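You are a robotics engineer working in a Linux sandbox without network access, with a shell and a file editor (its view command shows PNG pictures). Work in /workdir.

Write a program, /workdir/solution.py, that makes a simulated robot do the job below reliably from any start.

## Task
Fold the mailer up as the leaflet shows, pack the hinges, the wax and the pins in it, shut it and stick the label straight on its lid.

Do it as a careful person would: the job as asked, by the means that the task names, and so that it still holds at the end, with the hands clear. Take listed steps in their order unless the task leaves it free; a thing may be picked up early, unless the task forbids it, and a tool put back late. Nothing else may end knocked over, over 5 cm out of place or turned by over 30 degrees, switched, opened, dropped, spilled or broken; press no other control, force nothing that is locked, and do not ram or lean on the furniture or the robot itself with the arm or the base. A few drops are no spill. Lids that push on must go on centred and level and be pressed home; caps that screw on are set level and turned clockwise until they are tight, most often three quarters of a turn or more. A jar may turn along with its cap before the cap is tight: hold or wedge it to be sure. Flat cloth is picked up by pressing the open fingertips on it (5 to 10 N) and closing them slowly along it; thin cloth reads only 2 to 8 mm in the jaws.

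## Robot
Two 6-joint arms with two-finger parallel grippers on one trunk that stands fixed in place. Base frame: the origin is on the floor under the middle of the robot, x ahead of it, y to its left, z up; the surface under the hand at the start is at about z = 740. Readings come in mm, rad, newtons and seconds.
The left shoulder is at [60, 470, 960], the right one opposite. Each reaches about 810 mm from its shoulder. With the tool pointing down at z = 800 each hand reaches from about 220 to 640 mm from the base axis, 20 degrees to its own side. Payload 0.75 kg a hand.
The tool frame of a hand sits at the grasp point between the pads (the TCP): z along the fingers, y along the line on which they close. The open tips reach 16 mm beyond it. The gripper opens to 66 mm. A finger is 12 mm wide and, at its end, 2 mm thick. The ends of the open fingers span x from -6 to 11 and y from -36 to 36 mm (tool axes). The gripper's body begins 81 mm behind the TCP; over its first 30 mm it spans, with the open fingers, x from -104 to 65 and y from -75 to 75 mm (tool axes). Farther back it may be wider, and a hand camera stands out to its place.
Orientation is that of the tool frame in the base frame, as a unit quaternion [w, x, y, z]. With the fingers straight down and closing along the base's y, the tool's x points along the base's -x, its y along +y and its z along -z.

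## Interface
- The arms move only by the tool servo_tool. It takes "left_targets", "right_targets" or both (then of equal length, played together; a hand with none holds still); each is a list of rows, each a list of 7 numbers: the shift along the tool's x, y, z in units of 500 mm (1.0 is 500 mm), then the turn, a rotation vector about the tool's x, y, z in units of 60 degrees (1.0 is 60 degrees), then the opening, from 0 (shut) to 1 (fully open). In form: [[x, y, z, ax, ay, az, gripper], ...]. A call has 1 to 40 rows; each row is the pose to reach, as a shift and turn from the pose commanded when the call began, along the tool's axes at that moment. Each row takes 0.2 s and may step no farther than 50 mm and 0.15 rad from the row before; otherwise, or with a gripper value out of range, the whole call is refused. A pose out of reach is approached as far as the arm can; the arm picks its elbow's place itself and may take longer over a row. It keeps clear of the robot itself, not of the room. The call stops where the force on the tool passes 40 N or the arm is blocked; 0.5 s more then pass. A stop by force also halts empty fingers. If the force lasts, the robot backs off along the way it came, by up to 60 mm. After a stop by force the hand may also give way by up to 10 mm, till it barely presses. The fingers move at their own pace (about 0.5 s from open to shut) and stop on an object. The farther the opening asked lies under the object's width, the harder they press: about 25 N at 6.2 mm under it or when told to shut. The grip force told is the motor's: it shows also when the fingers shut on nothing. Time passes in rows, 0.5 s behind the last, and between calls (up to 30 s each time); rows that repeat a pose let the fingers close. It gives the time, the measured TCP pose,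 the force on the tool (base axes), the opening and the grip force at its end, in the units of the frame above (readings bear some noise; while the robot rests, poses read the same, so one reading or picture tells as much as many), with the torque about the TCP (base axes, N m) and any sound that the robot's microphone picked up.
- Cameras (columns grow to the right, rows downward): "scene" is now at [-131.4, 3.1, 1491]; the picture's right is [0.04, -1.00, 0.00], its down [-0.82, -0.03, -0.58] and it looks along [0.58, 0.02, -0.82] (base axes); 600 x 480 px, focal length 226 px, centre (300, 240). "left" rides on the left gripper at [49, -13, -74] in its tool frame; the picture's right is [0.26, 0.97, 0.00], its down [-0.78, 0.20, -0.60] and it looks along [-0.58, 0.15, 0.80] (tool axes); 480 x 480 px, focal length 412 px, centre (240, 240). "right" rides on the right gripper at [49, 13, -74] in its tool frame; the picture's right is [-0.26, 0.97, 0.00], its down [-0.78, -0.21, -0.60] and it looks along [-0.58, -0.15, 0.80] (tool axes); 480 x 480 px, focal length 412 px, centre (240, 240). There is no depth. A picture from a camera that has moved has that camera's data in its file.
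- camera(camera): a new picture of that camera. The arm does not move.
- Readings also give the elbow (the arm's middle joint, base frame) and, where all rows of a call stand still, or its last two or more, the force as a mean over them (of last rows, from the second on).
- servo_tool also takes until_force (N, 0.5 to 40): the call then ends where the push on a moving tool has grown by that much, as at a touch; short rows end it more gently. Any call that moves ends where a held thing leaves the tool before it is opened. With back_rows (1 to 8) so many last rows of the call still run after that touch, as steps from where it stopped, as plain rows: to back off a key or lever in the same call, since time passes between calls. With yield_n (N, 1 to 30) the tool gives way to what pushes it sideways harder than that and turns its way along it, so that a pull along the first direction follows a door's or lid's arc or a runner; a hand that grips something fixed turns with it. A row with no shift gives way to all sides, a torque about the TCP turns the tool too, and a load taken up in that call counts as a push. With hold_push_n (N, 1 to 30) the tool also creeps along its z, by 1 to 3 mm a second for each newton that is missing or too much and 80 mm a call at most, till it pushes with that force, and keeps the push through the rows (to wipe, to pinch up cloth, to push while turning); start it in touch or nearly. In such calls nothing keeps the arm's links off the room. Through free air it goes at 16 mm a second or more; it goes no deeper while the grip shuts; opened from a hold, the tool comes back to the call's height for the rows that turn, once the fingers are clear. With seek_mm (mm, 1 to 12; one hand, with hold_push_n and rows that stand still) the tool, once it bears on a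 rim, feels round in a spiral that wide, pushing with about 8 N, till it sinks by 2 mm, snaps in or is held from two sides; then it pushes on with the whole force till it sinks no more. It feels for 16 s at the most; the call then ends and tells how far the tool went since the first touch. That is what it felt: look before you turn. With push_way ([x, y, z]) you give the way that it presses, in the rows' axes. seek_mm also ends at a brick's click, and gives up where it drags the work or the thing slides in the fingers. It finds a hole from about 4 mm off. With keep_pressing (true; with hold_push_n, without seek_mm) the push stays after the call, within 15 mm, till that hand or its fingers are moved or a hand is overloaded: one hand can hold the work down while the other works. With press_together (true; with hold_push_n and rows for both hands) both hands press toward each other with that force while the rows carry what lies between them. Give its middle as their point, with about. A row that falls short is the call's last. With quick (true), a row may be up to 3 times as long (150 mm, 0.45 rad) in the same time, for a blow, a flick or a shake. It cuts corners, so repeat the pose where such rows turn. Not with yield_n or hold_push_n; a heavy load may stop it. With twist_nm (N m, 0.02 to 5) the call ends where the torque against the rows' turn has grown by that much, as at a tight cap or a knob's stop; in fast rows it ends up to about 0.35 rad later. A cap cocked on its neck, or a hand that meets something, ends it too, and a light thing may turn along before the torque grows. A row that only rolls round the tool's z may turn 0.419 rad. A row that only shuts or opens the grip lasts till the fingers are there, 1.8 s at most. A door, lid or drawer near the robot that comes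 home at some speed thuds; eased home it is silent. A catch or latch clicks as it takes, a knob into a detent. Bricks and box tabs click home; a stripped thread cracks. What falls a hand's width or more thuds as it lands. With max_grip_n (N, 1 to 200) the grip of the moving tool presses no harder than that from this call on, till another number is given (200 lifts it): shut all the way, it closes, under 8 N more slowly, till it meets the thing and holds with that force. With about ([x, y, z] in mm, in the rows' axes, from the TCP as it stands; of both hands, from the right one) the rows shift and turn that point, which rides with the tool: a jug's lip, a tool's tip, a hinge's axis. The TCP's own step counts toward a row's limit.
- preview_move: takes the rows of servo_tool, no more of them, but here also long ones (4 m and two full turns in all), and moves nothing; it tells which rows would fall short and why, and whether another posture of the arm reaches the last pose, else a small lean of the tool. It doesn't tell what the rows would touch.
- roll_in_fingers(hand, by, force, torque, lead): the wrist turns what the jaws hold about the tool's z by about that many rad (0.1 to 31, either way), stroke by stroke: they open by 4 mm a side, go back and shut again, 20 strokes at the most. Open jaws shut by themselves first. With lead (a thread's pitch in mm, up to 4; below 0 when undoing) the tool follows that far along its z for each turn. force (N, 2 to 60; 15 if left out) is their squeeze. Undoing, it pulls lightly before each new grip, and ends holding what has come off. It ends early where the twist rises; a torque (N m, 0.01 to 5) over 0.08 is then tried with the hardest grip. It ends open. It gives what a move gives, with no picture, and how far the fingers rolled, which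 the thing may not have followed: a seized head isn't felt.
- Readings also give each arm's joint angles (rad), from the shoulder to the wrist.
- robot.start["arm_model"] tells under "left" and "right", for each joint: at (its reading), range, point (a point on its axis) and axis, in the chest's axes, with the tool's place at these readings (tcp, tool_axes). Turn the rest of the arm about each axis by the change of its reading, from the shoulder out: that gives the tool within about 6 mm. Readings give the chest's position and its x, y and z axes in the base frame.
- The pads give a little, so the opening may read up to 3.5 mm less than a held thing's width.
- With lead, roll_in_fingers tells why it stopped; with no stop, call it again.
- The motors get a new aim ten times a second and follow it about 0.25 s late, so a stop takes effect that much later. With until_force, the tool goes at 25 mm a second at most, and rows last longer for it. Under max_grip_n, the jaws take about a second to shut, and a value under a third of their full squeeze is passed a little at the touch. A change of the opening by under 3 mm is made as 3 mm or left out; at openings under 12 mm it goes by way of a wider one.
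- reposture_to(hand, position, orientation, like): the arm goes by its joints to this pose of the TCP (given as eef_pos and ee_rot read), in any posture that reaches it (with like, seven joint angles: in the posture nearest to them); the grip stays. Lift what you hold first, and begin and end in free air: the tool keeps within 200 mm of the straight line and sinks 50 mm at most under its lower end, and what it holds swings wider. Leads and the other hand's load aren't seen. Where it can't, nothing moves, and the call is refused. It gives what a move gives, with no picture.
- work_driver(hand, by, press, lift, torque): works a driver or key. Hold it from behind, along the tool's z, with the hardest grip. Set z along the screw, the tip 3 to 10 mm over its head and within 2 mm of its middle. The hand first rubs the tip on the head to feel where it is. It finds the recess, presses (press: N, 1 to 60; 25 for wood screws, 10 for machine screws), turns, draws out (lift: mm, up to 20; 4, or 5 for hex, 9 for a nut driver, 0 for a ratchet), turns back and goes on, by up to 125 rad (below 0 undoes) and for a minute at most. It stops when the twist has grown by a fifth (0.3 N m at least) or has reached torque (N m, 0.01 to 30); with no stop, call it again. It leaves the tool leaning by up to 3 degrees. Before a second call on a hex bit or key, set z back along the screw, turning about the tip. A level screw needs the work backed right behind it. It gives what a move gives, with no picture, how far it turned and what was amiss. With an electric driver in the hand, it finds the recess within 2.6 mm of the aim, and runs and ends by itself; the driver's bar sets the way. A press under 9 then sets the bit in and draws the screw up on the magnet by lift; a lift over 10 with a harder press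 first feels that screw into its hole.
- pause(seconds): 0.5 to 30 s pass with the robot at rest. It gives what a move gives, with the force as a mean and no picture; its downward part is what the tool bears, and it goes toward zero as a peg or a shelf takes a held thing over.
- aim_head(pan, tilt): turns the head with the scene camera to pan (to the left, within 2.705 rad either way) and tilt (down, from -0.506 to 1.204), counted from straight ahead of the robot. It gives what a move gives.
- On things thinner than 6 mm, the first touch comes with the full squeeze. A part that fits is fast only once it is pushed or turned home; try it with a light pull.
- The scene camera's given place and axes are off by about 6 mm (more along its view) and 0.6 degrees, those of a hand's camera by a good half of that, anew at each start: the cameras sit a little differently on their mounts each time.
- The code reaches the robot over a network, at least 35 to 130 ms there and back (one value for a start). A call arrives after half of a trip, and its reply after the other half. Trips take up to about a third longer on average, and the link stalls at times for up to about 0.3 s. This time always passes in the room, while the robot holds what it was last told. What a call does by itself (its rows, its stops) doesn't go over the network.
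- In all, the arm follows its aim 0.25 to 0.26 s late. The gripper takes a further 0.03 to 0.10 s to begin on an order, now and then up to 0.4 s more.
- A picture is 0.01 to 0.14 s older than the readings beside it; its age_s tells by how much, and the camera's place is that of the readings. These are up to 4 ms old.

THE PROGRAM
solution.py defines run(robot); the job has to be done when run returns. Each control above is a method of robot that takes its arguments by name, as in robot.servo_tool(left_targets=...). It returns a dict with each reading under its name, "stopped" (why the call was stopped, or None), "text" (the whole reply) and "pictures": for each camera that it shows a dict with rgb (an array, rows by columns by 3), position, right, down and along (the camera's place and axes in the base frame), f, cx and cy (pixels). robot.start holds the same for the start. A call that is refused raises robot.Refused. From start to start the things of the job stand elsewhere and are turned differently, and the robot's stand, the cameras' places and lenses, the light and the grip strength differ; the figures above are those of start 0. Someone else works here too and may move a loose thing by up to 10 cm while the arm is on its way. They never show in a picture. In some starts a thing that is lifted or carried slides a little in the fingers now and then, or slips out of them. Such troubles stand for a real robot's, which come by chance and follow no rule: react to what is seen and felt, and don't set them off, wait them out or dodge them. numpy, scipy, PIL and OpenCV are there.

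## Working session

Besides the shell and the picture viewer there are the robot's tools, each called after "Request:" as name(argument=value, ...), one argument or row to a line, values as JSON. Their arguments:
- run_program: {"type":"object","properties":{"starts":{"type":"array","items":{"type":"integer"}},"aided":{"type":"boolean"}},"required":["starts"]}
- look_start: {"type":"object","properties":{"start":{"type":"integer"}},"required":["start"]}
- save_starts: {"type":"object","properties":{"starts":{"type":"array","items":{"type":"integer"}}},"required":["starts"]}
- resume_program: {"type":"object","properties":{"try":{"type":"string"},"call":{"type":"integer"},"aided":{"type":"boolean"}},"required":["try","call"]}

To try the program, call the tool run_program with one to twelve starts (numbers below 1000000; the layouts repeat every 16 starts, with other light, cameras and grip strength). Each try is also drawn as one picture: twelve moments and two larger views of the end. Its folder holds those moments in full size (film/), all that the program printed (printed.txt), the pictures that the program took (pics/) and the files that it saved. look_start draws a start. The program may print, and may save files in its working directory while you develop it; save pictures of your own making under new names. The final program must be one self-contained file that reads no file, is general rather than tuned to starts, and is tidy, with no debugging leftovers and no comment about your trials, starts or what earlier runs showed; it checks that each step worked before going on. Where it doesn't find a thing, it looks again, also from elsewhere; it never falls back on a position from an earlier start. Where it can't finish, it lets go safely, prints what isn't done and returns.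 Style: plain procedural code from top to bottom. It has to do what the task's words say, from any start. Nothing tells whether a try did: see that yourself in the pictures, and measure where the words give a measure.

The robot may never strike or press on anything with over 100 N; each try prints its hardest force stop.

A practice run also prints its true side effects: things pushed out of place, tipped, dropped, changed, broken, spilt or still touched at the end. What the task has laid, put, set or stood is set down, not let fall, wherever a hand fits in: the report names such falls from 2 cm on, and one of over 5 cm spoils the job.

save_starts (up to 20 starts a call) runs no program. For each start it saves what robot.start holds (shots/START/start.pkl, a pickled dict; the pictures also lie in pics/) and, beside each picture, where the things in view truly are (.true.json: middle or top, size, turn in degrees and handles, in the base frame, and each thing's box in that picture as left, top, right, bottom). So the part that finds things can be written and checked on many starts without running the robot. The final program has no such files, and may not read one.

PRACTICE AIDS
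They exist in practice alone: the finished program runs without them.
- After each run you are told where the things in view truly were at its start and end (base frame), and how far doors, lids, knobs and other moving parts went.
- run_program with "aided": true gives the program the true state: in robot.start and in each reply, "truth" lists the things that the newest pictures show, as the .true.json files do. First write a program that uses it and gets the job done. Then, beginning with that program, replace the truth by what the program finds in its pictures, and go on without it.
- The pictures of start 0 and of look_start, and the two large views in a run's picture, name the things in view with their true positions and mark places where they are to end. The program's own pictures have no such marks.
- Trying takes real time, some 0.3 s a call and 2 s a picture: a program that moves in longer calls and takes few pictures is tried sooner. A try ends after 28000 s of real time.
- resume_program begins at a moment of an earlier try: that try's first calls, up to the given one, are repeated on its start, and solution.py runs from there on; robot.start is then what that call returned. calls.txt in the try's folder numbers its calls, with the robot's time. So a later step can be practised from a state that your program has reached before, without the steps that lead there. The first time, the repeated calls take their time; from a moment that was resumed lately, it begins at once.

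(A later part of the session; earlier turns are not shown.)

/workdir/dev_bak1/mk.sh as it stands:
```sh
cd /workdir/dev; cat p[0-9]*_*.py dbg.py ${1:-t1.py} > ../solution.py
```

```bash
cd /workdir; ls dev; wc dev/p*.py; cat dev/mk.sh
```

```text
base0.py
c1.py
c2.py
c3.pkl
c3.py
c4.py
c5.py
c6.py
c7.py
c8.py
c9.py
cal1.py
cals.pkl
clr.py
crop.py
dbg.py
e1.py
ed.py
err0.py
err1.py
err2.py
est.py
ev.pkl
ev.py
f1.py
f2.py
f3.py
f4.py
f5.py
f6.py
f7.py
fit0.py
fits.pkl
g.sh
geo.py
hd.sh
i1.py
i2.py
i3.py
i4.py
i5.py
j1.py
j2.py
j3.py
j4.py
j5.py
j6.py
j7.py
j8.py
j9.py
k1.py
k2.py
k3.py
k4.py
kin.py
lg.sh
mark_123.pkl
mk.sh
mont.py
off.py
old_p3.txt
p1_kin.py
p2_move.py
p3_model.py
p40_see.py
p45_shape.py
p5_plan.py
p6_jobs.py
p7_look.py
p8_fold.py
p90_pack.py
p91_label.py
p99_run.py
pn.py
rl.py
s1.txt
s2.txt
sim.py
sm.py
stiff.py
t0.py
t1.py
t2.py
top.py
v1.py
v2.py
v3.py
v4.py
v5.py
v6.py
v7.py
v8.py
vw.py
why.py
   145    797   4858 dev/p1_kin.py
   194   1187   8728 dev/p2_move.py
    75    607   3973 dev/p3_model.py
   281   1888  14752 dev/p40_see.py
   150   1328   9500 dev/p45_shape.py
   131   1116   7722 dev/p5_plan.py
   268   2566  16284 dev/p6_jobs.py
   126    921   6775 dev/p7_look.py
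   385   2148  16348 dev/p8_fold.py
   143    841   6429 dev/p90_pack.py
   220   1460  10796 dev/p91_label.py
    36    174   1655 dev/p99_run.py
    14    142    975 dev/pn.py
  2168  15175 108795 total
cd /workdir/dev; for f in p1_kin p2_move p3_model p40_see p45_shape p5_plan p6_jobs p7_look p8_fold p90_pack p91_label p99_run; do python - $f <<'P'
import sys; print(open(sys.argv[1] + '.py').read().strip('\n') + '\n\n')
P
done | sed -e :a -e '/^\n*$/{$d;N;ba' -e '}' > ../final.py
if [ "$1" = final ]; then cp ../final.py ../solution.py; else cat ../final.py dbg.py ${1:-t1.py} > ../solution.py; fi
```

```bash
cd /workdir; cat dev/p1_kin.py dev/p2_move.py
```

```text
import numpy as np
import cv2
from scipy.ndimage import map_coordinates
from scipy.optimize import least_squares
from scipy.spatial import cKDTree
from scipy.spatial.transform import Rotation as Rot

HANDS = ('left', 'right')
SIDE = {'left': 1, 'right': -1}
TABLE = 740.0
UP = np.array([0.0, 0.0, 1.0])
DOWN = np.diag([-1.0, 1.0, -1.0])
JOINTS = [0, 1, 3, 4, 5, 6]
STIFFNESS = np.array([50.0, 265.0, 227.0, 14.0, 40.0, 10.0])
LAG = np.radians([0.14, 0.75, 0.44, 0.18, 0.18, 0.16])
TIP = np.array([2.0, 0.0, 16.0])
BODY = np.array([(x, y, z) for xs, ys, zs in (((-18, 25), (-76, 76), (-100, -76)), ((62,), (-25, 25), (-92, -74)), ((-108,), (-28, 0, 28), (-138, -98)), ((-25, 29), (-58, 58), (-48,)))
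                 for x in xs for y in ys for z in zs], float)
S = {}


class Failed(Exception):
    pass


class Bumped(Exception):
    pass


def unit(v):
    v = np.asarray(v, float)
    return v / np.linalg.norm(v)


def expm(v):
    return cv2.Rodrigues(np.asarray(v, float))[0]


def logm(R):
    return Rot.from_matrix(R).as_rotvec()


def turn(axis, degrees):
    return expm(unit(axis) * np.radians(degrees))


def rot_y(a):
    c, s, R = np.cos(a), np.sin(a), np.zeros(np.shape(a) + (3, 3))
    R[..., 1, 1], R[..., 0, 0], R[..., 2, 2], R[..., 0, 2], R[..., 2, 0] = 1, c, c, s, -s
    return R


def rot_z(a):
    c, s, R = np.cos(a), np.sin(a), np.zeros(np.shape(a) + (3, 3))
    R[..., 2, 2], R[..., 0, 0], R[..., 1, 1], R[..., 1, 0], R[..., 0, 1] = 1, c, c, s, -s
    return R


def wrap(a, period=2 * np.pi):
    return (a + period / 2) % period - period / 2


def frame(z, x_hint):
    z = unit(z)
    x = unit(np.asarray(x_hint, float) - z * np.dot(x_hint, z))
    return np.array([x, np.cross(z, x), z]).T


def shoulder(h):
    return np.array([60.0, 470.0 * SIDE[h], 960.0])


def fk(h, q):
    s = -SIDE[h]
    upper = rot_z(s * q[0]) @ rot_y(q[1])
    fore = upper @ rot_y(q[2])
    R = fore @ rot_z(s * q[3]) @ rot_y(q[4]) @ rot_z(s * q[5])
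    return shoulder(h) + upper @ [59.55, 0, 300] + 300 * fore[:, 2] + 200 * R[:, 2], R


def ik(h, p, R, like=None):
    """Joint angles for one pose or an array of poses; with like, the solution nearest to those angles."""
    s = -SIDE[h]
    x, y, z = np.moveaxis(p - 200 * R[..., 2] - shoulder(h), -1, 0)
    upper, crank = np.hypot(59.55, 300), np.arctan2(59.55, 300)
    bend = np.arccos(np.clip((x * x + y * y + z * z - upper ** 2 - 300 ** 2) / (600 * upper), -1, 1))
    waist = np.arctan2(y, x)
    lean = np.arctan2(np.hypot(x, y), z) - np.arctan2(300 * np.sin(bend), upper + 300 * np.cos(bend)) - crank
    W = (rot_z(waist) @ rot_y(lean + bend + crank)).swapaxes(-1, -2) @ R
    a, b, c = np.arctan2(W[..., 1, 2], W[..., 0, 2]), np.arccos(np.clip(W[..., 2, 2], -1, 1)), np.arctan2(W[..., 2, 1], -W[..., 2, 0])
    q = np.stack([s * waist, lean, bend + crank, s * a, b, s * c], -1)
    if like is None:
        return q
    both = [q, q * [1, 1, 1, 1, -1, 1] + [0, 0, 0, np.pi, 0, np.pi]]
    return min((like + wrap(x - like) for x in both), key=lambda x: np.abs(x - like).sum())


def true_fk(h, q, cal=None):
    """The tool's real pose at these joint readings; cal holds joint zeros, shoulder and camera mount errors."""
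    cal = S['cal'][h] if cal is None else cal
    p, R = fk(h, q + cal[:6])
    B = expm(cal[9:12])
    return B @ (p - shoulder(h)) + shoulder(h) + cal[6:9], B @ R


def true_ik(h, p, R, like=None):
    cal = S['cal'][h]
    B = expm(cal[9:12])
    near = None if like is None else like + cal[:6]
    return ik(h, B.T @ (p - shoulder(h) - cal[6:9]) + shoulder(h), B.T @ R, near) - cal[:6]


def read_pose(reply, h):
    w, x, y, z = reply[h + '_ee_rot']
    return np.array(reply[h + '_eef_pos'], float), Rot.from_quat([x, y, z, w]).as_matrix()


def joints(h, reply=None):
    reply = S['reply'] if reply is None else reply
    return ik(h, *read_pose(reply, h), np.array(reply[h + '_joint angles'])[JOINTS])


def where(h, point=TIP):
    p, R = true_fk(h, joints(h))
    return p + R @ point


def sag(q):
    """How far the arm's own weight bends its joints."""
    elbow, forearm = 0.06 * np.cos(q[1]) + 0.3 * np.sin(q[1]), 0.3 * np.sin(q[1] + q[2])
    return np.array([0.04, 1.25 + 15 * elbow + 3 * forearm, 0.87 + 3 * forearm, 0, 0, 0]) / STIFFNESS


def jacobian(h, q, point=np.zeros(3)):
    """How a point of the tool moves (mm) and the tool turns for each joint's radian."""
    s = -SIDE[h]
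    upper = rot_z(s * q[0]) @ rot_y(q[1])
    fore = upper @ rot_y(q[2])
    rolled = fore @ rot_z(s * q[3])
    p, R = fk(h, q)
    elbow, wrist = shoulder(h) + upper @ [59.55, 0, 300], p - 200 * R[:, 2]
    axes = np.array([s * UP, upper[:, 1], upper[:, 1], s * fore[:, 2], rolled[:, 1], s * R[:, 2]])
    pivots = np.array([shoulder(h), shoulder(h), elbow, wrist, wrist, wrist])
    return np.vstack([np.cross(axes, p + R @ point - pivots).T, axes.T])


def begin(robot):
    S.update(robot=robot, reply=robot.start, cal={'scene': np.zeros(6)}, places=[], clicks=0, unsure=set(), trained=[], pinched=[], items={},
             seen={panel: 0.0 for panel in PANELS}, outcomes=[], fast=[],
             green={name: np.array([-0.18, -0.1]) for name in PRIOR}, warmth={name: [] for name in PRIOR},
             dice=np.random.default_rng(1), sent={}, aim={}, grip={}, push={}, way={}, trim={}, bent={}, mount={})
    for h in HANDS:
        p, R = read_pose(robot.start, h)
        pic = robot.start['pictures'][h]
        S['cal'][h] = np.zeros(18)
        S['grip'][h], S['way'][h], S['trim'][h] = 1.0, np.zeros(6), np.zeros(6)
        S['mount'][h] = (R.T @ (pic['position'] - p), R.T @ pic_axes(pic))
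        take_stock(h)


def take_stock(h):
    """At the start and after a stop, a hand's command is known only roughly, from where the hand is."""
    S['aim'][h], S['push'][h], S['bent'][h] = joints(h), np.zeros(3), np.zeros(6)
    S['sent'][h] = fk(h, S['aim'][h] - 0.75 * sag(S['aim'][h]))
    S['unsure'].add(h)


def set_anew(h):
    """In free air: gives the robot a command that is known exactly."""
    q = S['aim'][h] - sag(S['aim'][h])
    p, R = S['sent'][h] = fk(h, q)
    call('reposture_to', hand=h, position=p.tolist(), orientation=np.roll(Rot.from_matrix(R).as_quat(), 1).tolist(), like=np.insert(q, 2, 0).tolist())
    S['unsure'].remove(h)


def call(tool, **arguments):
    """Uses one of the robot's controls, keeps its readings, and counts the clicks that were heard."""
    S['reply'] = getattr(S['robot'], tool)(**arguments)
    S['clicks'] += S['reply']['text'].count('click')
    return S['reply']


def pic_axes(pic):
    return Rot.from_matrix(np.array([pic['right'], pic['down'], pic['along']]).T).as_matrix()


def aimed(h):
    return true_fk(h, S['aim'][h])


def at(point, R, tool_point=TIP, grip=None, push=(0, 0, 0)):
    """A way point: a point of the tool at a point of the room, pushing there with a force (N)."""
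    return np.asarray(point, float) - R @ tool_point, R, grip, np.asarray(push, float), tool_point


def trace(h, points, step, after=None):
    """Rows of joint angles, opening and extra deflection along straight lines through the way points."""
    q, grip, push = after[:3] if after else (S['aim'][h], S['grip'][h], S['push'][h])
    p, R = true_fk(h, q)
    rows = []
    for p1, R1, grip1, push1, tool_point in points:
        spin = logm(R.T @ R1)
        a, b = p + R @ tool_point, p1 + R1 @ tool_point
        n = int(np.ceil(max(1, np.linalg.norm(b - a) / step, np.linalg.norm(spin) / min(0.11, step / 120), np.linalg.norm(push1 - push) / 4)))
        grip = grip if grip1 is None else grip1
        for t in np.arange(1, n + 1) / n:
            Rt, force = R @ expm(spin * t), push + (push1 - push) * t
            q = true_ik(h, a + (b - a) * t - Rt @ tool_point, Rt, q)
            rows.append((q, grip, force, jacobian(h, q, tool_point)[:3].T @ force / 1000 / STIFFNESS))
        p, R, push = p1, R1, push1
    return rows


def bearable(h, q, way, deflection):
    """The share of a push that can be given without a stop for force, since the joints' friction counts toward that."""
    friction, push = 1000 * np.linalg.lstsq(jacobian(h, q).T, (STIFFNESS * [LAG * way, deflection]).T, rcond=None)[0][:3].T
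    return next((share for share in (1, 0.9, 0.8, 0.7, 0.6) if np.linalg.norm(friction + share * push) < 33), 0.5)


def lead(h, rows):
    """Poses to command for the rows: each joint is led by the lag that its friction causes, and by what its weight and the push bend it."""
    (p0, R0), q0, bent, way, steps = S['sent'][h], S['aim'][h], S['bent'][h], S['way'][h], []
    for (q, grip, force, deflection), (next_q, *_) in zip(rows, rows[1:] + rows[-1:]):
        motion = 3 * (next_q - q0) if force.any() else q - q0
        way = np.clip(way + (motion + 0.3 * (deflection - bent)) / np.radians(0.06), -1, 1)
        p, R = fk(h, q + way * LAG - sag(q) + S['trim'][h] + deflection * bearable(h, q, way, deflection))
        spin = logm(R0.T @ R)
        n = int(max(np.linalg.norm(p - p0) / 48, np.linalg.norm(spin) / 0.145)) + 1
        steps += [(p0 + (p - p0) * t, R0 @ expm(spin * t), min(float(grip), 1)) for t in np.arange(1, n + 1) / n]
        p0, R0, q0, bent = p, R, q, deflection
    S['aim'][h], S['way'][h], S['grip'][h], S['push'][h], S['bent'][h] = q, way, grip, force, bent
    return steps


def play(rows, **options):
    """Sends each hand its rows, spread over the same time. Tells whether all were played."""
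    steps = {h: lead(h, rows[h]) for h in rows}
    count = max(map(len, steps.values()))
    for first in range(0, count, 40):
        targets = {}
        for h in steps:
            (p0, R0), part = S['sent'][h], [steps[h][k * len(steps[h]) // count] for k in range(first, min(first + 40, count))]
            targets[h + '_targets'] = [[*map(float, R0.T @ (p - p0) / 500), *map(float, logm(R0.T @ R) / np.radians(60)), grip] for p, R, grip in part]
            S['sent'][h] = part[-1][:2]
        reply = call('servo_tool', **targets, **options)
        if reply['stopped'] or 'short by' in reply['text']:
            return halted(rows, reply)
    return True


def halted(moving, reply):
    """A hand that lost what it held or fell short can go on; a stop by force is a bump."""
    stop = reply['stopped'] or ''
    for h in HANDS:
        if h in moving or h in stop:
            take_stock(h)
        elif stop:
            S['unsure'].add(h)
    if 'limit' in stop or 'blocked' in stop:
        raise Bumped(stop)
    return False


def together(points, step=9):
    return play({h: trace(h, points[h], step) for h in points})


def move(h, *points, step=25, **options):
    return play({h: trace(h, points, step)}, **options)


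def settle(h, tolerance=0.8, tries=3):
    """In free air: steers the joints on to their aim."""
    goal = S['aim'][h]
    for k in range(tries):
        q = joints(h)
        if np.linalg.norm(fk(h, goal)[0] - fk(h, q)[0]) < tolerance:
            break
        short = np.sign(goal - q) == np.sign(S['way'][h])
        S['trim'][h] = S['trim'][h] + np.clip(goal - q, -0.02, 0.02) * short
        S['aim'][h] = q
        play({h: [(goal, S['grip'][h], np.zeros(3), np.zeros(6))]})
    S['trim'][h] = np.zeros(6)


def jaws(h, width, force=200):
    """Only opens or shuts the grip, and gives the opening that it comes to."""
    S['grip'][h] = width / 66
    return call('servo_tool', **{h + '_targets': [[0, 0, 0, 0, 0, 0, width / 66]]}, max_grip_n=force)[h + '_gripper_width']


def wait(seconds):
    call('pause', seconds=seconds)


def travel(h, *points, lift=None, step=25, **options):
    """Rises till the hand is over all that is near, crosses by turning the joints, and comes down through the way points."""
    height = max(rims(S['box'])[0][:, 2].max() + 25, TABLE + 110)
    lift = lift or (lambda p, R: height - (p + np.vstack([BODY, TIP]) @ R.T)[:, 2].min())

    def lifted(p, R):
        return p + UP * max(lift(p, R), 0), R

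    q0, q1 = true_ik(h, *lifted(*aimed(h)), S['aim'][h]), true_ik(h, *lifted(*points[0][:2]))
    n = int(np.ceil(max(1, np.abs(q1 - q0) @ [14, 12, 10, 8, 8, 7.5] * 0.75, np.abs(q1 - q0).max() * 9)))
    middles = np.linspace(q0, q1, n + 1)
    poses = [true_fk(h, q) for q in middles]
    lifts = np.array([lift(p, R) for p, R in poses])
    lifts = np.maximum((lifts - 12 * np.maximum(np.abs(np.arange(n + 1)[:, None] - np.arange(n + 1)) - 1, 0)).max(1), 0)
    clear = at(poses[0][0] + lifts[0] * UP, poses[0][1], np.zeros(3))
    if h in S['unsure']:
        move(h, clear)
        set_anew(h)
    rows = trace(h, [clear], 30)
    grip = S['grip'][h] if points[0][2] is None else points[0][2]
    rows += [(true_ik(h, p + up * UP, R, q), grip, np.zeros(3), np.zeros(6)) for q, (p, R), up in zip(middles[1:], poses[1:], lifts[1:])]
    return play({h: rows + trace(h, points, step, rows[-1])}, **options)


def park(h):
    home = at([230, 480 * SIDE[h], 1060], DOWN, grip=1)
    if np.linalg.norm(aimed(h)[0] - home[0]) > 25:
        travel(h, home)


def back_out():
    """Both hands let go, draw back the way they point, and park."""
    for h in sorted(HANDS, key=lambda hand: -where(hand)[2]):
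        for _ in range(3):
            try:
                p, R = true_fk(h, joints(h))
                S['trim'][h] = np.zeros(6)
                if p[2] < TABLE + 220:
                    jaws(h, min(S['reply'][h + '_gripper_width'] + 12, 66))
                    move(h, at(p - 3 * R[:, 2], R, np.zeros(3)), at(p - 60 * R[:, 2] + 20 * UP, R, np.zeros(3)), step=12)
                park(h)
                break
            except (Bumped, S['robot'].Refused):
                pass
```

```bash
cd /workdir; cat dev/p3_model.py dev/p5_plan.py dev/p6_jobs.py
```

```text
# Panels of the blank: parent, a point of the crease (u, v), the way away from the crease, and the panel's length.
PANELS = {'front': ('floor', (0, -54), (0, -1), 55), 'back': ('floor', (0, 54), (0, 1), 55),
          'lid': ('back', (0, 109), (0, 1), 104.5), 'tuck': ('lid', (0, 213.5), (0, 1), 48.5)}
for end, sign in (('-', -1), ('+', 1)):
    PANELS.update({'front ear' + end: ('front', (95 * sign, -75), (sign, 0), 48), 'back ear' + end: ('back', (95 * sign, 75), (sign, 0), 48),
                   'outer' + end: ('floor', (98 * sign, 0), (sign, 0), 55), 'top' + end: ('outer' + end, (153 * sign, 0), (sign, 0), 7),
                   'inner' + end: ('top' + end, (160 * sign, 0), (sign, 0), 52), 'wing' + end: ('lid', (87 * sign, 173), (sign, 0), 46)})


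def placed(panel, box=None):
    """Turn and shift that take a panel's points from the flat layout (u, v, w over the card's middle) to the room."""
    box = S['box'] if box is None else box
    if panel == 'floor':
        return rot_z(box['yaw']), np.array([box['x'], box['y'], TABLE + 1.5])
    parent, point, way, _ = PANELS[panel]
    R, p = placed(parent, box)
    fold, point = expm(np.radians(box[panel]) * np.array([way[1], -way[0], 0])), np.array([*point, 0.0])
    return R @ fold, p + R @ (point - fold @ point)


def spot(panel, u, v, w=0.0, box=None):
    R, p = placed(panel, box)
    return p + R @ [u, v, w]


def crease(panel, along=0.0, box=None):
    """A point of the crease, the way out over the unfolded panel, the parent's normal and the axis of folding."""
    parent, point, way, _ = PANELS[panel]
    R, p = placed(parent, box)
    out, axis = R @ [*way, 0.0], R @ [way[1], -way[0], 0.0]
    return p + R @ [*point, 0.0] + along * axis, out, R[:, 2], axis


def both_halves(half):
    return half + [(-u, v) for u, v in half[::-1] if u]


SHAPES = {'floor': both_halves([(98, -54), (98, 54)]), 'front': both_halves([(0, -97), (8, -100), (12, -109), (95, -109), (95, -54)]),
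          'back': both_halves([(95, 54), (95, 109)]), 'lid': both_halves([(87, 109), (87, 213.5)]),
          'tuck': both_halves([(83, 213.5), (83, 240), (80, 251), (72, 259), (61, 262)])}
for end, sign in (('-', -1), ('+', 1)):
    EAR = [(95, 56), (143, 58), (143, 90), (120, 104), (95, 106)]
    for name, shape in (('back ear', EAR), ('front ear', [(u, -v) for u, v in EAR]), ('outer', [(98, -54), (153, -54), (153, 54), (98, 54)]),
                        ('top', [(153, -51), (160, -51), (160, 51), (153, 51)]),
                        ('inner', [(160, -51), (212, -48), (212, -39), (214, -38), (214, -18), (212, -17), (212, 17), (214, 18), (214, 38), (212, 39), (212, 48), (160, 51)]),
                        ('wing', [(87, 110), (100, 114), (112, 124), (124, 140), (133, 156), (133, 191), (87, 206)])):
        SHAPES[name + end] = [(u * sign, v) for u, v in shape]


def rim_points(shape, step=4.0):
    """Points along the longer edges of a shape, and the edges' directions there."""
    points, ways = [], []
    for a, b in zip(np.array(shape, float), np.roll(shape, -1, 0)):
        length = np.linalg.norm(b - a)
        for t in np.linspace(2.5, length - 2.5, int(length / step)) if length > 8 else []:
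            points.append([*(a + (b - a) * t / length), 0])
            ways.append([*((b - a) / length), 0])
    return np.array(points), np.array(ways)


RIMS = {panel: rim_points(shape) for panel, shape in SHAPES.items()}
RIM_OWNER = np.concatenate([[panel] * len(RIMS[panel][0]) for panel in RIMS])


def rims(box):
    """All rim points of the mailer in the room, with their edges' directions and their panels' normals."""
    poses = {panel: placed(panel, box) for panel in RIMS}
    return (np.vstack([RIMS[k][0] @ R.T + p for k, (R, p) in poses.items()]), np.vstack([RIMS[k][1] @ R.T for k, (R, p) in poses.items()]),
            np.vstack([np.tile(R[:, 2], (len(RIMS[k][0]), 1)) for k, (R, p) in poses.items()]))


def at_origin(box):
    return dict(box, x=0.0, y=0.0, yaw=0.0)


def lean(azimuth, elevation, roll, tilt=0.0):
    """The tool with its body toward an azimuth, at an elevation; roll 0 has the camera on top; tilt tips it toward the mailer's front."""
    back, e = rot_z(np.radians(azimuth))[:, 0], np.radians(elevation)
    return turn([1, 0, 0], tilt) @ frame(-np.cos(e) * back - np.sin(e) * UP, np.cos(e) * UP - np.sin(e) * back) @ rot_z(np.radians(roll))


def room(points, box=None):
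    """Way points given in the mailer's frame (from the middle of its floor's card), as way points of the room."""
    M, origin = placed('floor', box)
    return [(origin + M @ p, M @ R, grip, M @ push, tool_point) for p, R, grip, push, tool_point in points]


def height_at(points, heights):
    column, row = np.moveaxis(np.round(cells(points)).astype(int), -1, 0)
    return heights[np.clip(row, 0, heights.shape[0] - 1), np.clip(column, 0, heights.shape[1] - 1)]


def strain(h, p, R, load=0.0, heights=True):
    """For runs of poses (along the last axis): how near they come to the arm's limits. Under 1 they are in easy reach and clear of things."""
    q = ik(h, p, R) - S['cal'][h][:6]
    wrist = p - 200 * R[..., 2] - shoulder(h)
    over = [(np.hypot(wrist[..., 0], wrist[..., 1]) - 500) / (80 + 0.25 * np.minimum(wrist[..., 2] + 15, 0)), (np.linalg.norm(wrist, axis=-1) - 530) / 60,
            (q[..., 2] - 2.3) / 0.5, (np.abs(q[..., 3]) - 1.5) / 1.2, (q[..., 4] - 1.6) / 0.45, (0.8 - q[..., 4]) / 0.55, (np.abs(q[..., 5]) - 2.2) / 0.65]
    over.append(load * np.abs(np.cross(wrist, R[..., 2])[..., 2]) / np.hypot(wrist[..., 0], wrist[..., 1]) / 8)
    body = p[..., None, :] + np.vstack([BODY, TIP]) @ R.swapaxes(-1, -2)
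    things = height_at(body, S['bulk'])
    things = things * (heights | (things > 40))
    hits = ((things > 0) & (body[..., 2] < TABLE + 1.1 * things + 6)) | ((body[..., 0] < 200) & (body[..., 2] < 858))
    tips = [body[..., -1, :] + side * (np.asarray(load) > 0)[..., None] * R[..., 1] for side in (-42, 42)]
    off_table = (body[..., -1, 2] < TABLE + 6) & (height_at(np.array(tips), S['table']) == 0).any(0)
    worst = np.maximum(np.max(over, 0), 9 * (hits.any(-1) | off_table)).max(-1)
    return np.maximum(worst, 9 * (np.abs(np.diff(q, axis=-2)) > 2.5).any((-1, -2)))


def strain_at(h, points, places):
    """The strain of way points in the mailer's frame, with the mailer at each of the places (x, y, yaw)."""
    M, origin = rot_z(places[:, 2])[:, None], np.c_[places[:, :2], np.full(len(places), TABLE + 1.5)][:, None]
    p, R = np.array([point[0] for point in points]), np.array([point[1] for point in points])
    return strain(h, origin + (M @ p[..., None])[..., 0], M @ R, np.array([20.0 * (point[3][2] < -15) for point in points]))


def here():
    return np.array([[S['box'][k] for k in ('x', 'y', 'yaw')]])


def other(h):
    return HANDS[h == 'left']


def best_ways(job, places):
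    """A job lists, for the working hand and then for the helping one, the ways it could go. Gives, for each working hand, the strains of all ways."""
    barred, job = (other(job[-1]), job[:-1]) if job[-1] in HANDS else (None, job)
    wrists = [np.mean([p - 200 * R[:, 2] for way in ways for p, R, *_ in way], 0) for ways in job]
    apart = (rot_z(places[:, 2]) @ (wrists[0] - wrists[-1]))[:, 1]
    return {h: [np.array([strain_at(hand, way, places) for way in ways]) + 9 * ((apart * SIDE[h] < -90) | (h == barred)) for hand, ways in zip((h, other(h)), job)] for h in HANDS}


def job_strain(job, places):
    """A tuple lists jobs of which any one will do."""
    if len(places) > 2000:
        return np.concatenate([job_strain(job, part) for part in np.array_split(places, 2)])
    if isinstance(job, tuple):
        return np.min([job_strain(variant, places) for variant in job], 0)
    return np.min([np.max([part.min(0) for part in parts], 0) for parts in best_ways(job, places).values()], 0)


def choose(job):
    """The working hand and the easiest way for each hand, with the mailer where it is."""
    job = min(job, key=lambda variant: job_strain(variant, here())[0]) if isinstance(job, tuple) else job
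    table = best_ways(job, here())
    h = min(HANDS, key=lambda hand: max(part.min() for part in table[hand]))
    return [h] + [ways[part.argmin()] for ways, part in zip(job, table[h])]


GRID = np.stack(np.meshgrid(np.arange(245, 530, 15.0), np.arange(-105, 316, 15.0), np.radians(np.arange(-180, 180, 7.5)), indexing='ij'), -1)


def gap(a, b):
    """How far two places of the mailer are apart, in steps of the grid."""
    return np.hypot(np.linalg.norm((a - b)[..., :2], axis=-1) / 15, wrap((a - b)[..., 2]) / np.radians(7.5))


def crowding(places):
    """For the mailer at each place: 0 where it is free, 1 where it would nudge a small box, more where it may not go."""
    points = np.vstack([rims(at_origin(S['box']))[0][::5], [(u, v, TABLE) for u in (-104, 104) for v in (-60, 60)]])
    points = points @ rot_z(places[:, 2]).swapaxes(1, 2) + np.c_[places[:, :2], np.zeros(len(places))][:, None]
    things = height_at(points, S['heights'])
    things = np.where(points[..., 2] < TABLE + things + 8, things, 0).max(1)
    on_table = height_at(points[:, -4:], S['table']).all(1)
    return np.where((things > 40) | (points[..., 0] < np.where(points[..., 2] > TABLE + 60, 210, 140)).any(1) | ~on_table, 100, things > 0)


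def route(jobs, later, also):
    """A way over the table to a place where one of the jobs and all in also can be done with ease; more jobs and the later ones are a gain."""
    places, shape = GRID.reshape(-1, 3), GRID.shape[:3]
    toll = 1 + 12 * np.array([crowding(row.reshape(-1, 3)) for row in GRID]).reshape(shape)
    steps = [step for step in np.ndindex(3, 3, 3) if step != (1, 1, 1)]

    def neighbours(values, outside):
        padded = np.pad(np.pad(values, ((1, 1), (1, 1), (0, 0)), constant_values=outside), ((0, 0), (0, 0), (1, 1)), 'wrap')
        return np.array([padded[i:, j:, k:][:shape[0], :shape[1], :shape[2]] for i, j, k in steps])

    grips, turning = 0, np.array([k != 1 for _, _, k in steps])[:, None, None, None]
    for kind, _, strains in slide_holds(GRID[toll < 100]):
        grip = np.zeros(shape, np.float32)
        grip[toll < 100] = np.clip((0.95 - strains) / 0.3, 0, 1)
        grips = grips + np.minimum(grip, neighbours(grip, 0)) * ((kind != 'fingers') | ~turning)
    prices = (toll + 0.6 / (grips + 0.002)) * np.linalg.norm(np.array(steps) - 1, axis=1)[:, None, None, None]
    cost = np.where(gap(GRID, here()[0]) < 1.1, 0, np.inf)
    for _ in range(70):
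        options = neighbours(cost, np.inf) + prices
        cost = np.minimum(cost, options.min(0))
    came = np.argmin(options, 0)
    open_places = np.flatnonzero((toll.ravel() < 100) & (cost.ravel() < 2500))
    strains = np.array([job_strain(job, places[open_places]) for job in jobs])
    open_places, strains = open_places[strains.min(0) < 0.93], strains[:, strains.min(0) < 0.93]
    if not len(open_places):
        raise Failed('there is no free place on the table for the next step')
    worst = np.max([strains.min(0)] + [np.minimum(job_strain(job, places[open_places]), 2) for job in also], 0)
    score, going = cost.ravel()[open_places] * 0.5 + 10 * (toll.ravel()[open_places] > 1) + 40 * worst ** 2 + 100 * (worst > 0.93) - 14 * (strains < 0.75).sum(0), 1
    for job in later:
        going = np.minimum(going, np.clip((0.95 - job_strain(job, places[open_places])) / 0.25, 0, 1))
        score -= 12 * going
    node, path = np.array(np.unravel_index(open_places[score.argmin()], cost.shape)), []
    while not path or cost[last] > 0:
        last = tuple(node)
        path.insert(0, GRID[last])
        node = (node + steps[came[last]] - 1) % cost.shape


AZIMUTH = {'front': -90, 'tuck': 90, '-': 180, '+': 0}
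ROLLS = (90, -90)


def pad(R, toward, width=66.0):
    """The tip of the finger that lies toward a direction."""
    return np.array([2.0, np.sign(R[:, 1] @ toward) * width / 2, 16.0])


def polar(radius, degrees, across=0.0):
    z = (radius + 1j * across) * np.exp(1j * np.radians(degrees))
    return np.array([z.real, z.imag])


def by_crease(panel, along):
    """A function that gives the point so far out and up from a crease that lies flat, in the mailer's frame."""
    _, point, way, _ = PANELS[panel]
    start = np.array([point[0] + along * abs(way[1]), point[1] + along * abs(way[0]), 0.0])
    return lambda out, up: start + out * np.array([*way, 0.0]) + up * UP


def pinch_ways(panel):
    """One fingertip on the card inside the crease, the other beyond the flap's edge; then the hand tips over."""
    azimuth, ways = AZIMUTH.get(panel, AZIMUTH.get(panel[-1])), []
    for along in {'front': (-70, -30, 30, 70), 'tuck': (-45, 0, 45)}.get(panel, (-5,)):
        foot = by_crease(panel, along)(PANELS[panel][3] - 61.5 - (panel == 'front'), 1.5)
        for roll in ROLLS:
            poses = [lean(azimuth, elevation, roll) for elevation in (87, 107, 125)]
            if poses[0][1, 0] > -0.5:
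                ways.append([at(foot, R, pad(poses[0], -rot_z(np.radians(azimuth))[:, 0]), push=-20 * UP) for R in poses])
    return ways


def scoop(point, edge, depth):
    """The fingertip comes down beside a lifted edge and slips under it."""
    return [(point(out, up), point(-force, 0) - point(0, 0)) for out, up, force in ((edge + 14, 10, 0), (edge + 4, 3, 0), (edge - depth, 3, 0.7))]


def by_lower_finger(place, push, R, width):
    return at(place, R, pad(R, -UP, width), width / 66, push)


def behind(point, lengths, angles, force):
    """The place at the back of the last of a chain of panels, and a push square to that panel."""
    place = sum(polar(length, angle) for length, angle in zip(lengths, angles)) + polar(0, angles[-1], -3.5)
    return point(*place), point(*polar(0, angles[-1], force)) - point(0, 0)


def front_ways(s):
    """The push also goes sideways, toward the holding hand, so that the mailer does not turn about it."""
    point, (edge, height) = by_crease('front', 32 * s), polar(55, S['box']['front'])
    path = scoop(point, edge, np.clip(0.8 * height - 2, 7, 14))
    for r, angle, force in ((43, 32, 2), (43, 50, 3), (43, 70, 4), (43, 95, 4), (43, 120, 5), (44, 135, 5), (45, 146, 6), (45, 153, 6)):
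        place, push = behind(point, [r], [angle], force)
        path.append((place, push - [0.45 * s * push[1], 0, 0]))
    return [[by_lower_finger(place, push, lean(swing * s - 90, 47, -90 * s), 0) for place, push in path] for swing in (25, 40, 12)]


def back_ways():
    """One stroke raises wall and lid by the tuck flap; a second one goes in under the lid and folds the wall itself."""
    point, (edge, height) = by_crease('back', 0), sum(map(polar, (55, 104.5, 48.5), np.cumsum([S['box'][k] for k in ('back', 'lid', 'tuck')])))
    first = scoop(point, edge, np.clip(0.8 * height - 2, 7, 22))
    first += [behind(point, (55, 104.5, reach), angles, 1) for reach, *angles in ((35, 5, 9, 34), (32, 13, 22, 51), (29, 29, 43, 76), (28, 49, 65, 98), (28, 69, 88, 122), (28, 88, 108, 142))]
    off_flap, under_lid = ([(point(*place), np.zeros(3)) for place in places] for places in (((40, 188), (160, 175), (220, 110)), ((212, 50), (125, 26), (60, 26))))
    second = under_lid + [behind(point, [r], [a], force) for r, a, force in ((40, 60, 2), (44, 90, 5), (46, 110, 5), (46, 128, 6), (47, 143, 8), (47, 153, 10))]
    return [[by_lower_finger(*stage, lean(azimuth, elevation, roll), width) for path, elevation, width in ((first + off_flap, 45, 44), (second, 38, 0)) for stage in path]
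            for roll in ROLLS for azimuth in (90, 70, 110)]


def hold_ways(spots, width=0.0, height=1.5):
    """Fingertips on the card at (u, v), with the hand at an azimuth and elevation, in one of some rolls."""
    ways = []
    for u, v, azimuth, elevation, rolls in spots:
        for roll in rolls:
            R = lean(azimuth, elevation, roll)
            lowest = np.array([8.0 if R[2, 0] < -0.05 else -4.0 if R[2, 0] > 0.05 else 2.0, -2 * np.sign(np.round(R[2, 1], 1)), 16.0])
            ways.append([at([u, v, height], R, lowest, width / 66)])
    return ways


def middle_job():
    """The blank lies where the right hand gets well over it."""
    return [hold_ways([(0, 50, azimuth, 66, (0,)) for azimuth in range(0, 360, 30)], 0, 40), 'right']


def back_job():
    low, high = (hold_ways([(0, -38, azimuth, elevation, ROLLS) for azimuth in (-90, -75, -105)]) for elevation in (52, 72))
    return [back_ways(), [a + b for a, b in zip(low, high)]]


def front_job():
    return tuple([front_ways(s), hold_ways([(-25 * s, 22, 90 + swing * s, elevation, [-90 * s]) for swing, elevation in ((90, 65), (90, 70), (82, 68))])] for s in (1, -1))


def ear_ways(ear):
    """The shut fingertips come in from the side behind an ear, and sweep it round over the floor."""
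    sign, fore, now = 1 if ear[-1] == '+' else -1, 1 if ear.startswith('back') else -1, S['box'][ear]
    path = [(85, now - 12, 0), (39, now - 28, 0)] + [(37 - angle / 50, angle, 1.7) for angle in np.linspace(now + 5, 152, 7)]
    ways = []
    for roll in (90 * sign, 180, -90 * sign)[:3 if fore > 0 else 2]:
        ways.append([])
        for radius, angle, force in path:
            (out, inward), push = polar(radius, angle, -5), polar(0, angle, force)
            swing = np.interp(angle, (0, 152), (-10, 18))
            ways[-1].append(at([sign * (95 + out), fore * (54 - inward), 20], lean(90 - sign * (90 + fore * swing), 43, roll), grip=0, push=[sign * push[0], -fore * push[1], 0]))
    return ways


def side_holds(end):
    sign = 1 if end == '+' else -1
    return hold_ways([(-sign * 40, v, 90 + sign * (90 + swing), 77, (0, -90 * sign)) for v, swing in ((-10, 0), (-5, 25))])


def ear_job(ear):
    return [ear_ways(ear), side_holds(ear[-1])]


def square_ways():
    """The open fingertips on the top edges of the two ears of one end."""
    return [[at([95 * sign, 0, 50], lean(azimuth, elevation, roll), grip=1)] for sign in (-1, 1) for azimuth, elevation in ((0, 90), (0, 76), (180, 76)) for roll in (0, 180)]


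def roll_ways(end):
    """The shut fingertips nudge both ears in, then lift the side and roll it over them, till the finger's sloping face lies across its ridge."""
    point, (outer, top, inner) = by_crease('outer' + end, 24), (S['box'][panel + end] for panel in ('outer', 'top', 'inner'))
    # Angles of outer wall, top and inner wall; the fingertip's reach up the inner wall and its push; the hand's elevation.
    stages = [(5, top + 5, inner + 10, 42, 1, 48), (14, top + 12, inner + 19, 38, 1, 48), (32, top + 12, inner + 20, 31, 1, 46), (56, top + 8, inner + 14, 24, 1, 42),
              (75, 8, 28, 18, 1.5, 38), (88, 12, 34, 15, 2, 35), (90, 25, 45, 15, 4, 32), (90, 42, 52, 15, 6, 30)]
    ahead = [(point(out, 26) - [0, back, 0], point(-force, 0) - point(0, 0), 48, 0) for back in (44, 4) for out, force in ((26, 0), (-5, 0.7), (26, 0))]
    ahead += [(*place, 48, 0) for place in [(point(124, 60), np.zeros(3))] + scoop(point, 62 + polar(52, top + inner)[0], 8)]
    ridge = (point(-20, 58), point(-4, -13) - point(0, 0), 30, 0)
    path = [(*behind(point, (55, 7, stage[3]), np.cumsum(stage[:3]), stage[4]), stage[5], 0) for stage in stages if stage[0] > min(outer - 10, 70)] + [ridge]
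    if outer > 25 and top + inner > 60:
        # A side that has sprung back is set upright by the lower finger, till the upper one can take the ridge.
        path = [(*behind(point, [40], [angle], 3), 32, 42) for angle in np.linspace(min(outer, 80), 90, 5)]
        path += [(point(3, 26), point(-4, -1) - point(0, 0), 30, 42), (point(2, 15), ridge[1], 30, 42)]
    if outer > 15:
        ahead = [(path[0][0] + point(45, 0) - point(0, 0), np.zeros(3), *path[0][2:])] * 8
    return [[by_lower_finger(place, push, lean(AZIMUTH[end], elevation, roll), width) for place, push, elevation, width in ahead + path + [ridge]] for roll in ROLLS]


def squeeze_ways(end):
    """The helping hand first holds the floor. Then its lower finger pushes the inner wall down, and the upper one hooks over the ridge."""
    sign, point = 1 if end == '+' else -1, by_crease('outer' + end, -24)
    # The lower fingertip's place, the opening, the push outward and upward, and the hand's elevation.
    stages = [((-75, 78), 0, (0, 0), 54), ((-85, 72), 66, (0, 0), 54), ((-48, 70), 66, (0, 0), 54), ((-46, 40), 66, (0, -0.5), 54), ((-37, 27), 66, (1.5, -1.5), 54),
              ((-28, 22), 42, (1, -3), 54), ((-26, 21), 37, (1, -3), 76), ((-8.5, 19), 18, (0, -5), 76), ((-8.5, 21), 24, (0, -4), 54)]
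    path = [by_lower_finger(point(*place), point(*push) - point(0, 0), lean(90 + sign * 90, elevation, -90 * sign), width) for place, width, push, elevation in stages]
    return [hold_ways([(-sign * 32, -14, 90 + sign * 90, 74, [-90 * sign])])[0] + path]


def roll_job(end):
    return [roll_ways(end), squeeze_ways(end)]


def on_card(panel, u, v, w=0.0, **angles):
    """A point of a panel in the mailer's frame, and the panel's axes, with some panels at other angles than now."""
    M, p = placed(panel, dict(at_origin(S['box']), **angles))
    return p + M @ [u, v, w] - UP * (TABLE + 1.5), M


def wing_ways(end):
    """The jaws take a wing by its upper corner and turn it about its crease. Then they go round wing and lid and squeeze the fold shut."""
    sign, wing, box, ways = 1 if end == '+' else -1, 'wing' + end, S['box'], []
    # The front fingertip out from the crease, up the blank and off the lid; the opening.
    squeeze = [(40, 234, 31, 50), (36, 178, 31, 50), (16, 178, 29, 42), (0, 178, 28, 32), (-11, 178, 26, 29), (-19, 178, 22, 24), (-24, 178, 16, 16)]
    for first_pitch in (0, 25):
        for finger in (1, -1):
            ways.append([])
            for t in np.linspace(0, 1, 7):
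                p, M = on_card(wing, sign * 120, 178, lid=box['lid'] + t * (-38 - box['lid']), **{wing: box[wing] + t * (120 - box[wing])})
                pitch = np.radians(first_pitch + t * (24 - first_pitch))
                z = -M @ [sign * np.sin(pitch), np.cos(pitch), 0]
                ways[-1].append(at(p, frame(z, np.cross(finger * M[:, 2], z)), grip=0))
            for out, v, w, width in squeeze:
                p, M = on_card('lid', sign * (87 + out), v, w, lid=-38)
                R = frame(-M[:, 1], np.cross(finger * M[:, 2], -M[:, 1]))
                ways[-1].append(at(p, R, pad(R, M[:, 2], width), width / 66))
    return ways


def wing_job(end):
    return [wing_ways(end), hold_ways([(0, 10, -90, 60, [0]), (0, 8, -75, 64, [0]), (0, 8, -105, 64, [0])], 66)]


def tuck_job():
    """The jaws take the tuck flap by its edge and turn it about its crease; then they carry the lid forward."""
    box, ways = S['box'], []
    stages = np.vstack([np.linspace((box['lid'], box['tuck']), (-38, 108), 7), np.linspace((-25, 95), (22, 52), 5)])
    for u, pitch in ((0, 0), (-25, -30), (25, 30)):
        for finger in (1, -1):
            ways.append([])
            for lid, tuck in stages:
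                p, M = on_card('tuck', u, 242, lid=lid, tuck=tuck)
                z = -M @ [np.sin(np.radians(pitch)), np.cos(np.radians(pitch)), 0]
                ways[-1].append(at(p, frame(z, np.cross(finger * M[:, 2], z)), grip=0, push=-2 * UP))
    return [ways]


def cradle_ways():
    """One open finger stands behind the back wall; the hand rocks about it, so that the other finger brings the lid down."""
    heel, ways = np.array([0.0, 56.5, 43.0]), []
    for finger in (1, -1):
        for tilt in (0, -20, 20, -35, 35):
            ways.append([])
            for lid in (53, 60, 66, 72, 81, 90):
                line = on_card('lid', 0, 109, -2, lid=lid)[0] + np.arange(40, 70, 0.5)[:, None] * on_card('lid', 0, 0, lid=lid)[1][:, 1] - heel
                across = unit(line[np.abs(np.linalg.norm(line, axis=1) - 66).argmin()])
                z = turn(across, tilt) @ np.cross([1, 0, 0], across)
                R = frame(z, np.cross(finger * across, z))
                ways[-1].append(at(heel, R, np.array([2 - 5 * np.sign(np.round(R[2, 0], 1)), -33.0 * finger, 16]), 1))
    return ways


def shut_job(lid=5, tuck=62):
    """The shut fingertips bear the lid down by its tuck flap. Once the other hand has the lid, they push the flap under it and behind the front wall."""
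    lid = min(lid, 50)
    # Angles of lid and flap, the fingertips' place on the flap and off it, and the hand's elevation.
    stages = [(lid, tuck, 228, -24, 66 - lid / 3)] + [(a, tuck + (a - lid) / 8, 228, -3, 66 - a / 3) for a in np.linspace(lid, 50, 4)]
    stages += [(53, tuck, 244, -9, 44), (53, max(tuck, 85), 244, -2.5, 38)] + [(a, b, v, -2.5, 36) for a, b, v in ((53, 106, 244), (53, 128, 244), (60, 124, 243), (66, 118, 240), (70, 112, 238))]
    return [[[at(on_card('tuck', 0, v, w, lid=a, tuck=b)[0], lean(azimuth, elevation, roll), grip=0) for a, b, v, w, elevation in stages]
             for azimuth in (-90, -65, -115, -45, -135) for roll in (0, 90, -90, 180)], cradle_ways()]


def lid_press_ways():
    path = [(on_card('lid', 0, 198, w, lid=lid)[0], -force * UP) for lid, w, force in ((66, -25, 0), (70, -2, 1), (80, -2, 4), (90, -2, 8))]
    return [[at(p, lean(azimuth, elevation, roll), grip=0, push=push) for p, push in path] for azimuth in (-90, -45, -135) for elevation in (75, 55) for roll in (0, 90, -90)]


def flap_grips(panel, u, v, pitches, **angles):
    """The jaws round the free edge of a standing panel."""
    grips = []
    for pitch in pitches:
        for finger in (1, -1):
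            p, M = on_card(panel, u, v, **angles)
            z = -M @ [np.sin(np.radians(pitch)), np.sign(v) * np.cos(np.radians(pitch)), 0]
            grips.append(at(p, frame(z, np.cross(finger * M[:, 2], z)), grip=0))
    return grips


def pin_points(h, pin, places):
    """For the mailer at each place: the shut fingertips on a point of its card, with the hand leaning toward its shoulder."""
    tips = np.c_[places[:, :2], np.full(len(places), TABLE + 3)] + rot_z(places[:, 2]) @ [*pin, 0]
    x, y, _ = (tips - shoulder(h)).T
    R, tip = rot_z(np.arctan2(y, x)) @ rot_y(-np.interp(np.hypot(x, y), (450, 650), (0.1, 0.5))) @ DOWN, np.array([8.0, 0, 16])
    return tips - R @ tip, R, 0, np.zeros(3), tip


def slide_holds(places):
    """The holds by which the mailer can be moved as it now is: their kind, each hand's way points at the places, and the strain there."""
    box, holds = S['box'], []
    if box['back'] < 20:
        pins = [(u * sign, v) for sign in (-1, 1) for u, v in [(122, -28), (118, 78), (108, 172)] + [(118, -78)] * (box['front'] < 6)]
        points = {(h, pin): pin_points(h, pin, places) for h in HANDS for pin in pins}
        strains = {key: strain(key[0], p[:, None], R[:, None]) for key, (p, R, *_) in points.items()}
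        for a in [('left', pin) for pin in pins]:
            for b in [('right', pin) for pin in pins if np.hypot(*np.subtract(pin, a[1])) > 195]:
                crossed = (110 - (points[a][0] - points[b][0])[:, 1]) / 100 + 0.9
                holds.append(('pins', {'left': points[a], 'right': points[b]}, np.max([strains[a], strains[b], crossed], 0)))
    standing, empty = box['back'] >= 20 and box['lid'] <= 80, not any(map(in_mailer, S['items'].values()))
    presses = sum(hold_ways([(0, 0, -90, 85, [0] if standing else (0, 90, 180, -90))], 66, 55 if box['lid'] > 80 else 1.5), []) * (not standing or (empty and box['lid'] < -10))
    grips = [grip for u in (-32, 32) for grip in flap_grips('front', u, -90, (0, -25, 25), front=86)] * (box['front'] > 60 and box['lid'] < -10)
    grips += flap_grips('tuck', 0, 240, (0, -30, 30)) * (standing and empty and box['back'] + box['lid'] + box['tuck'] > 35)
    for kind, (p, R, *rest) in [('fingers', press) for press in presses] + [('jaws', grip) for grip in grips]:
        M = rot_z(places[:, 2])
        points = (np.c_[places[:, :2], np.full(len(places), TABLE + 1.5)] + M @ p, M @ R, *rest)
        holds += [(kind, {h: points}, strain(h, points[0][:, None], points[1][:, None])) for h in S['trained']]
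    return holds
```

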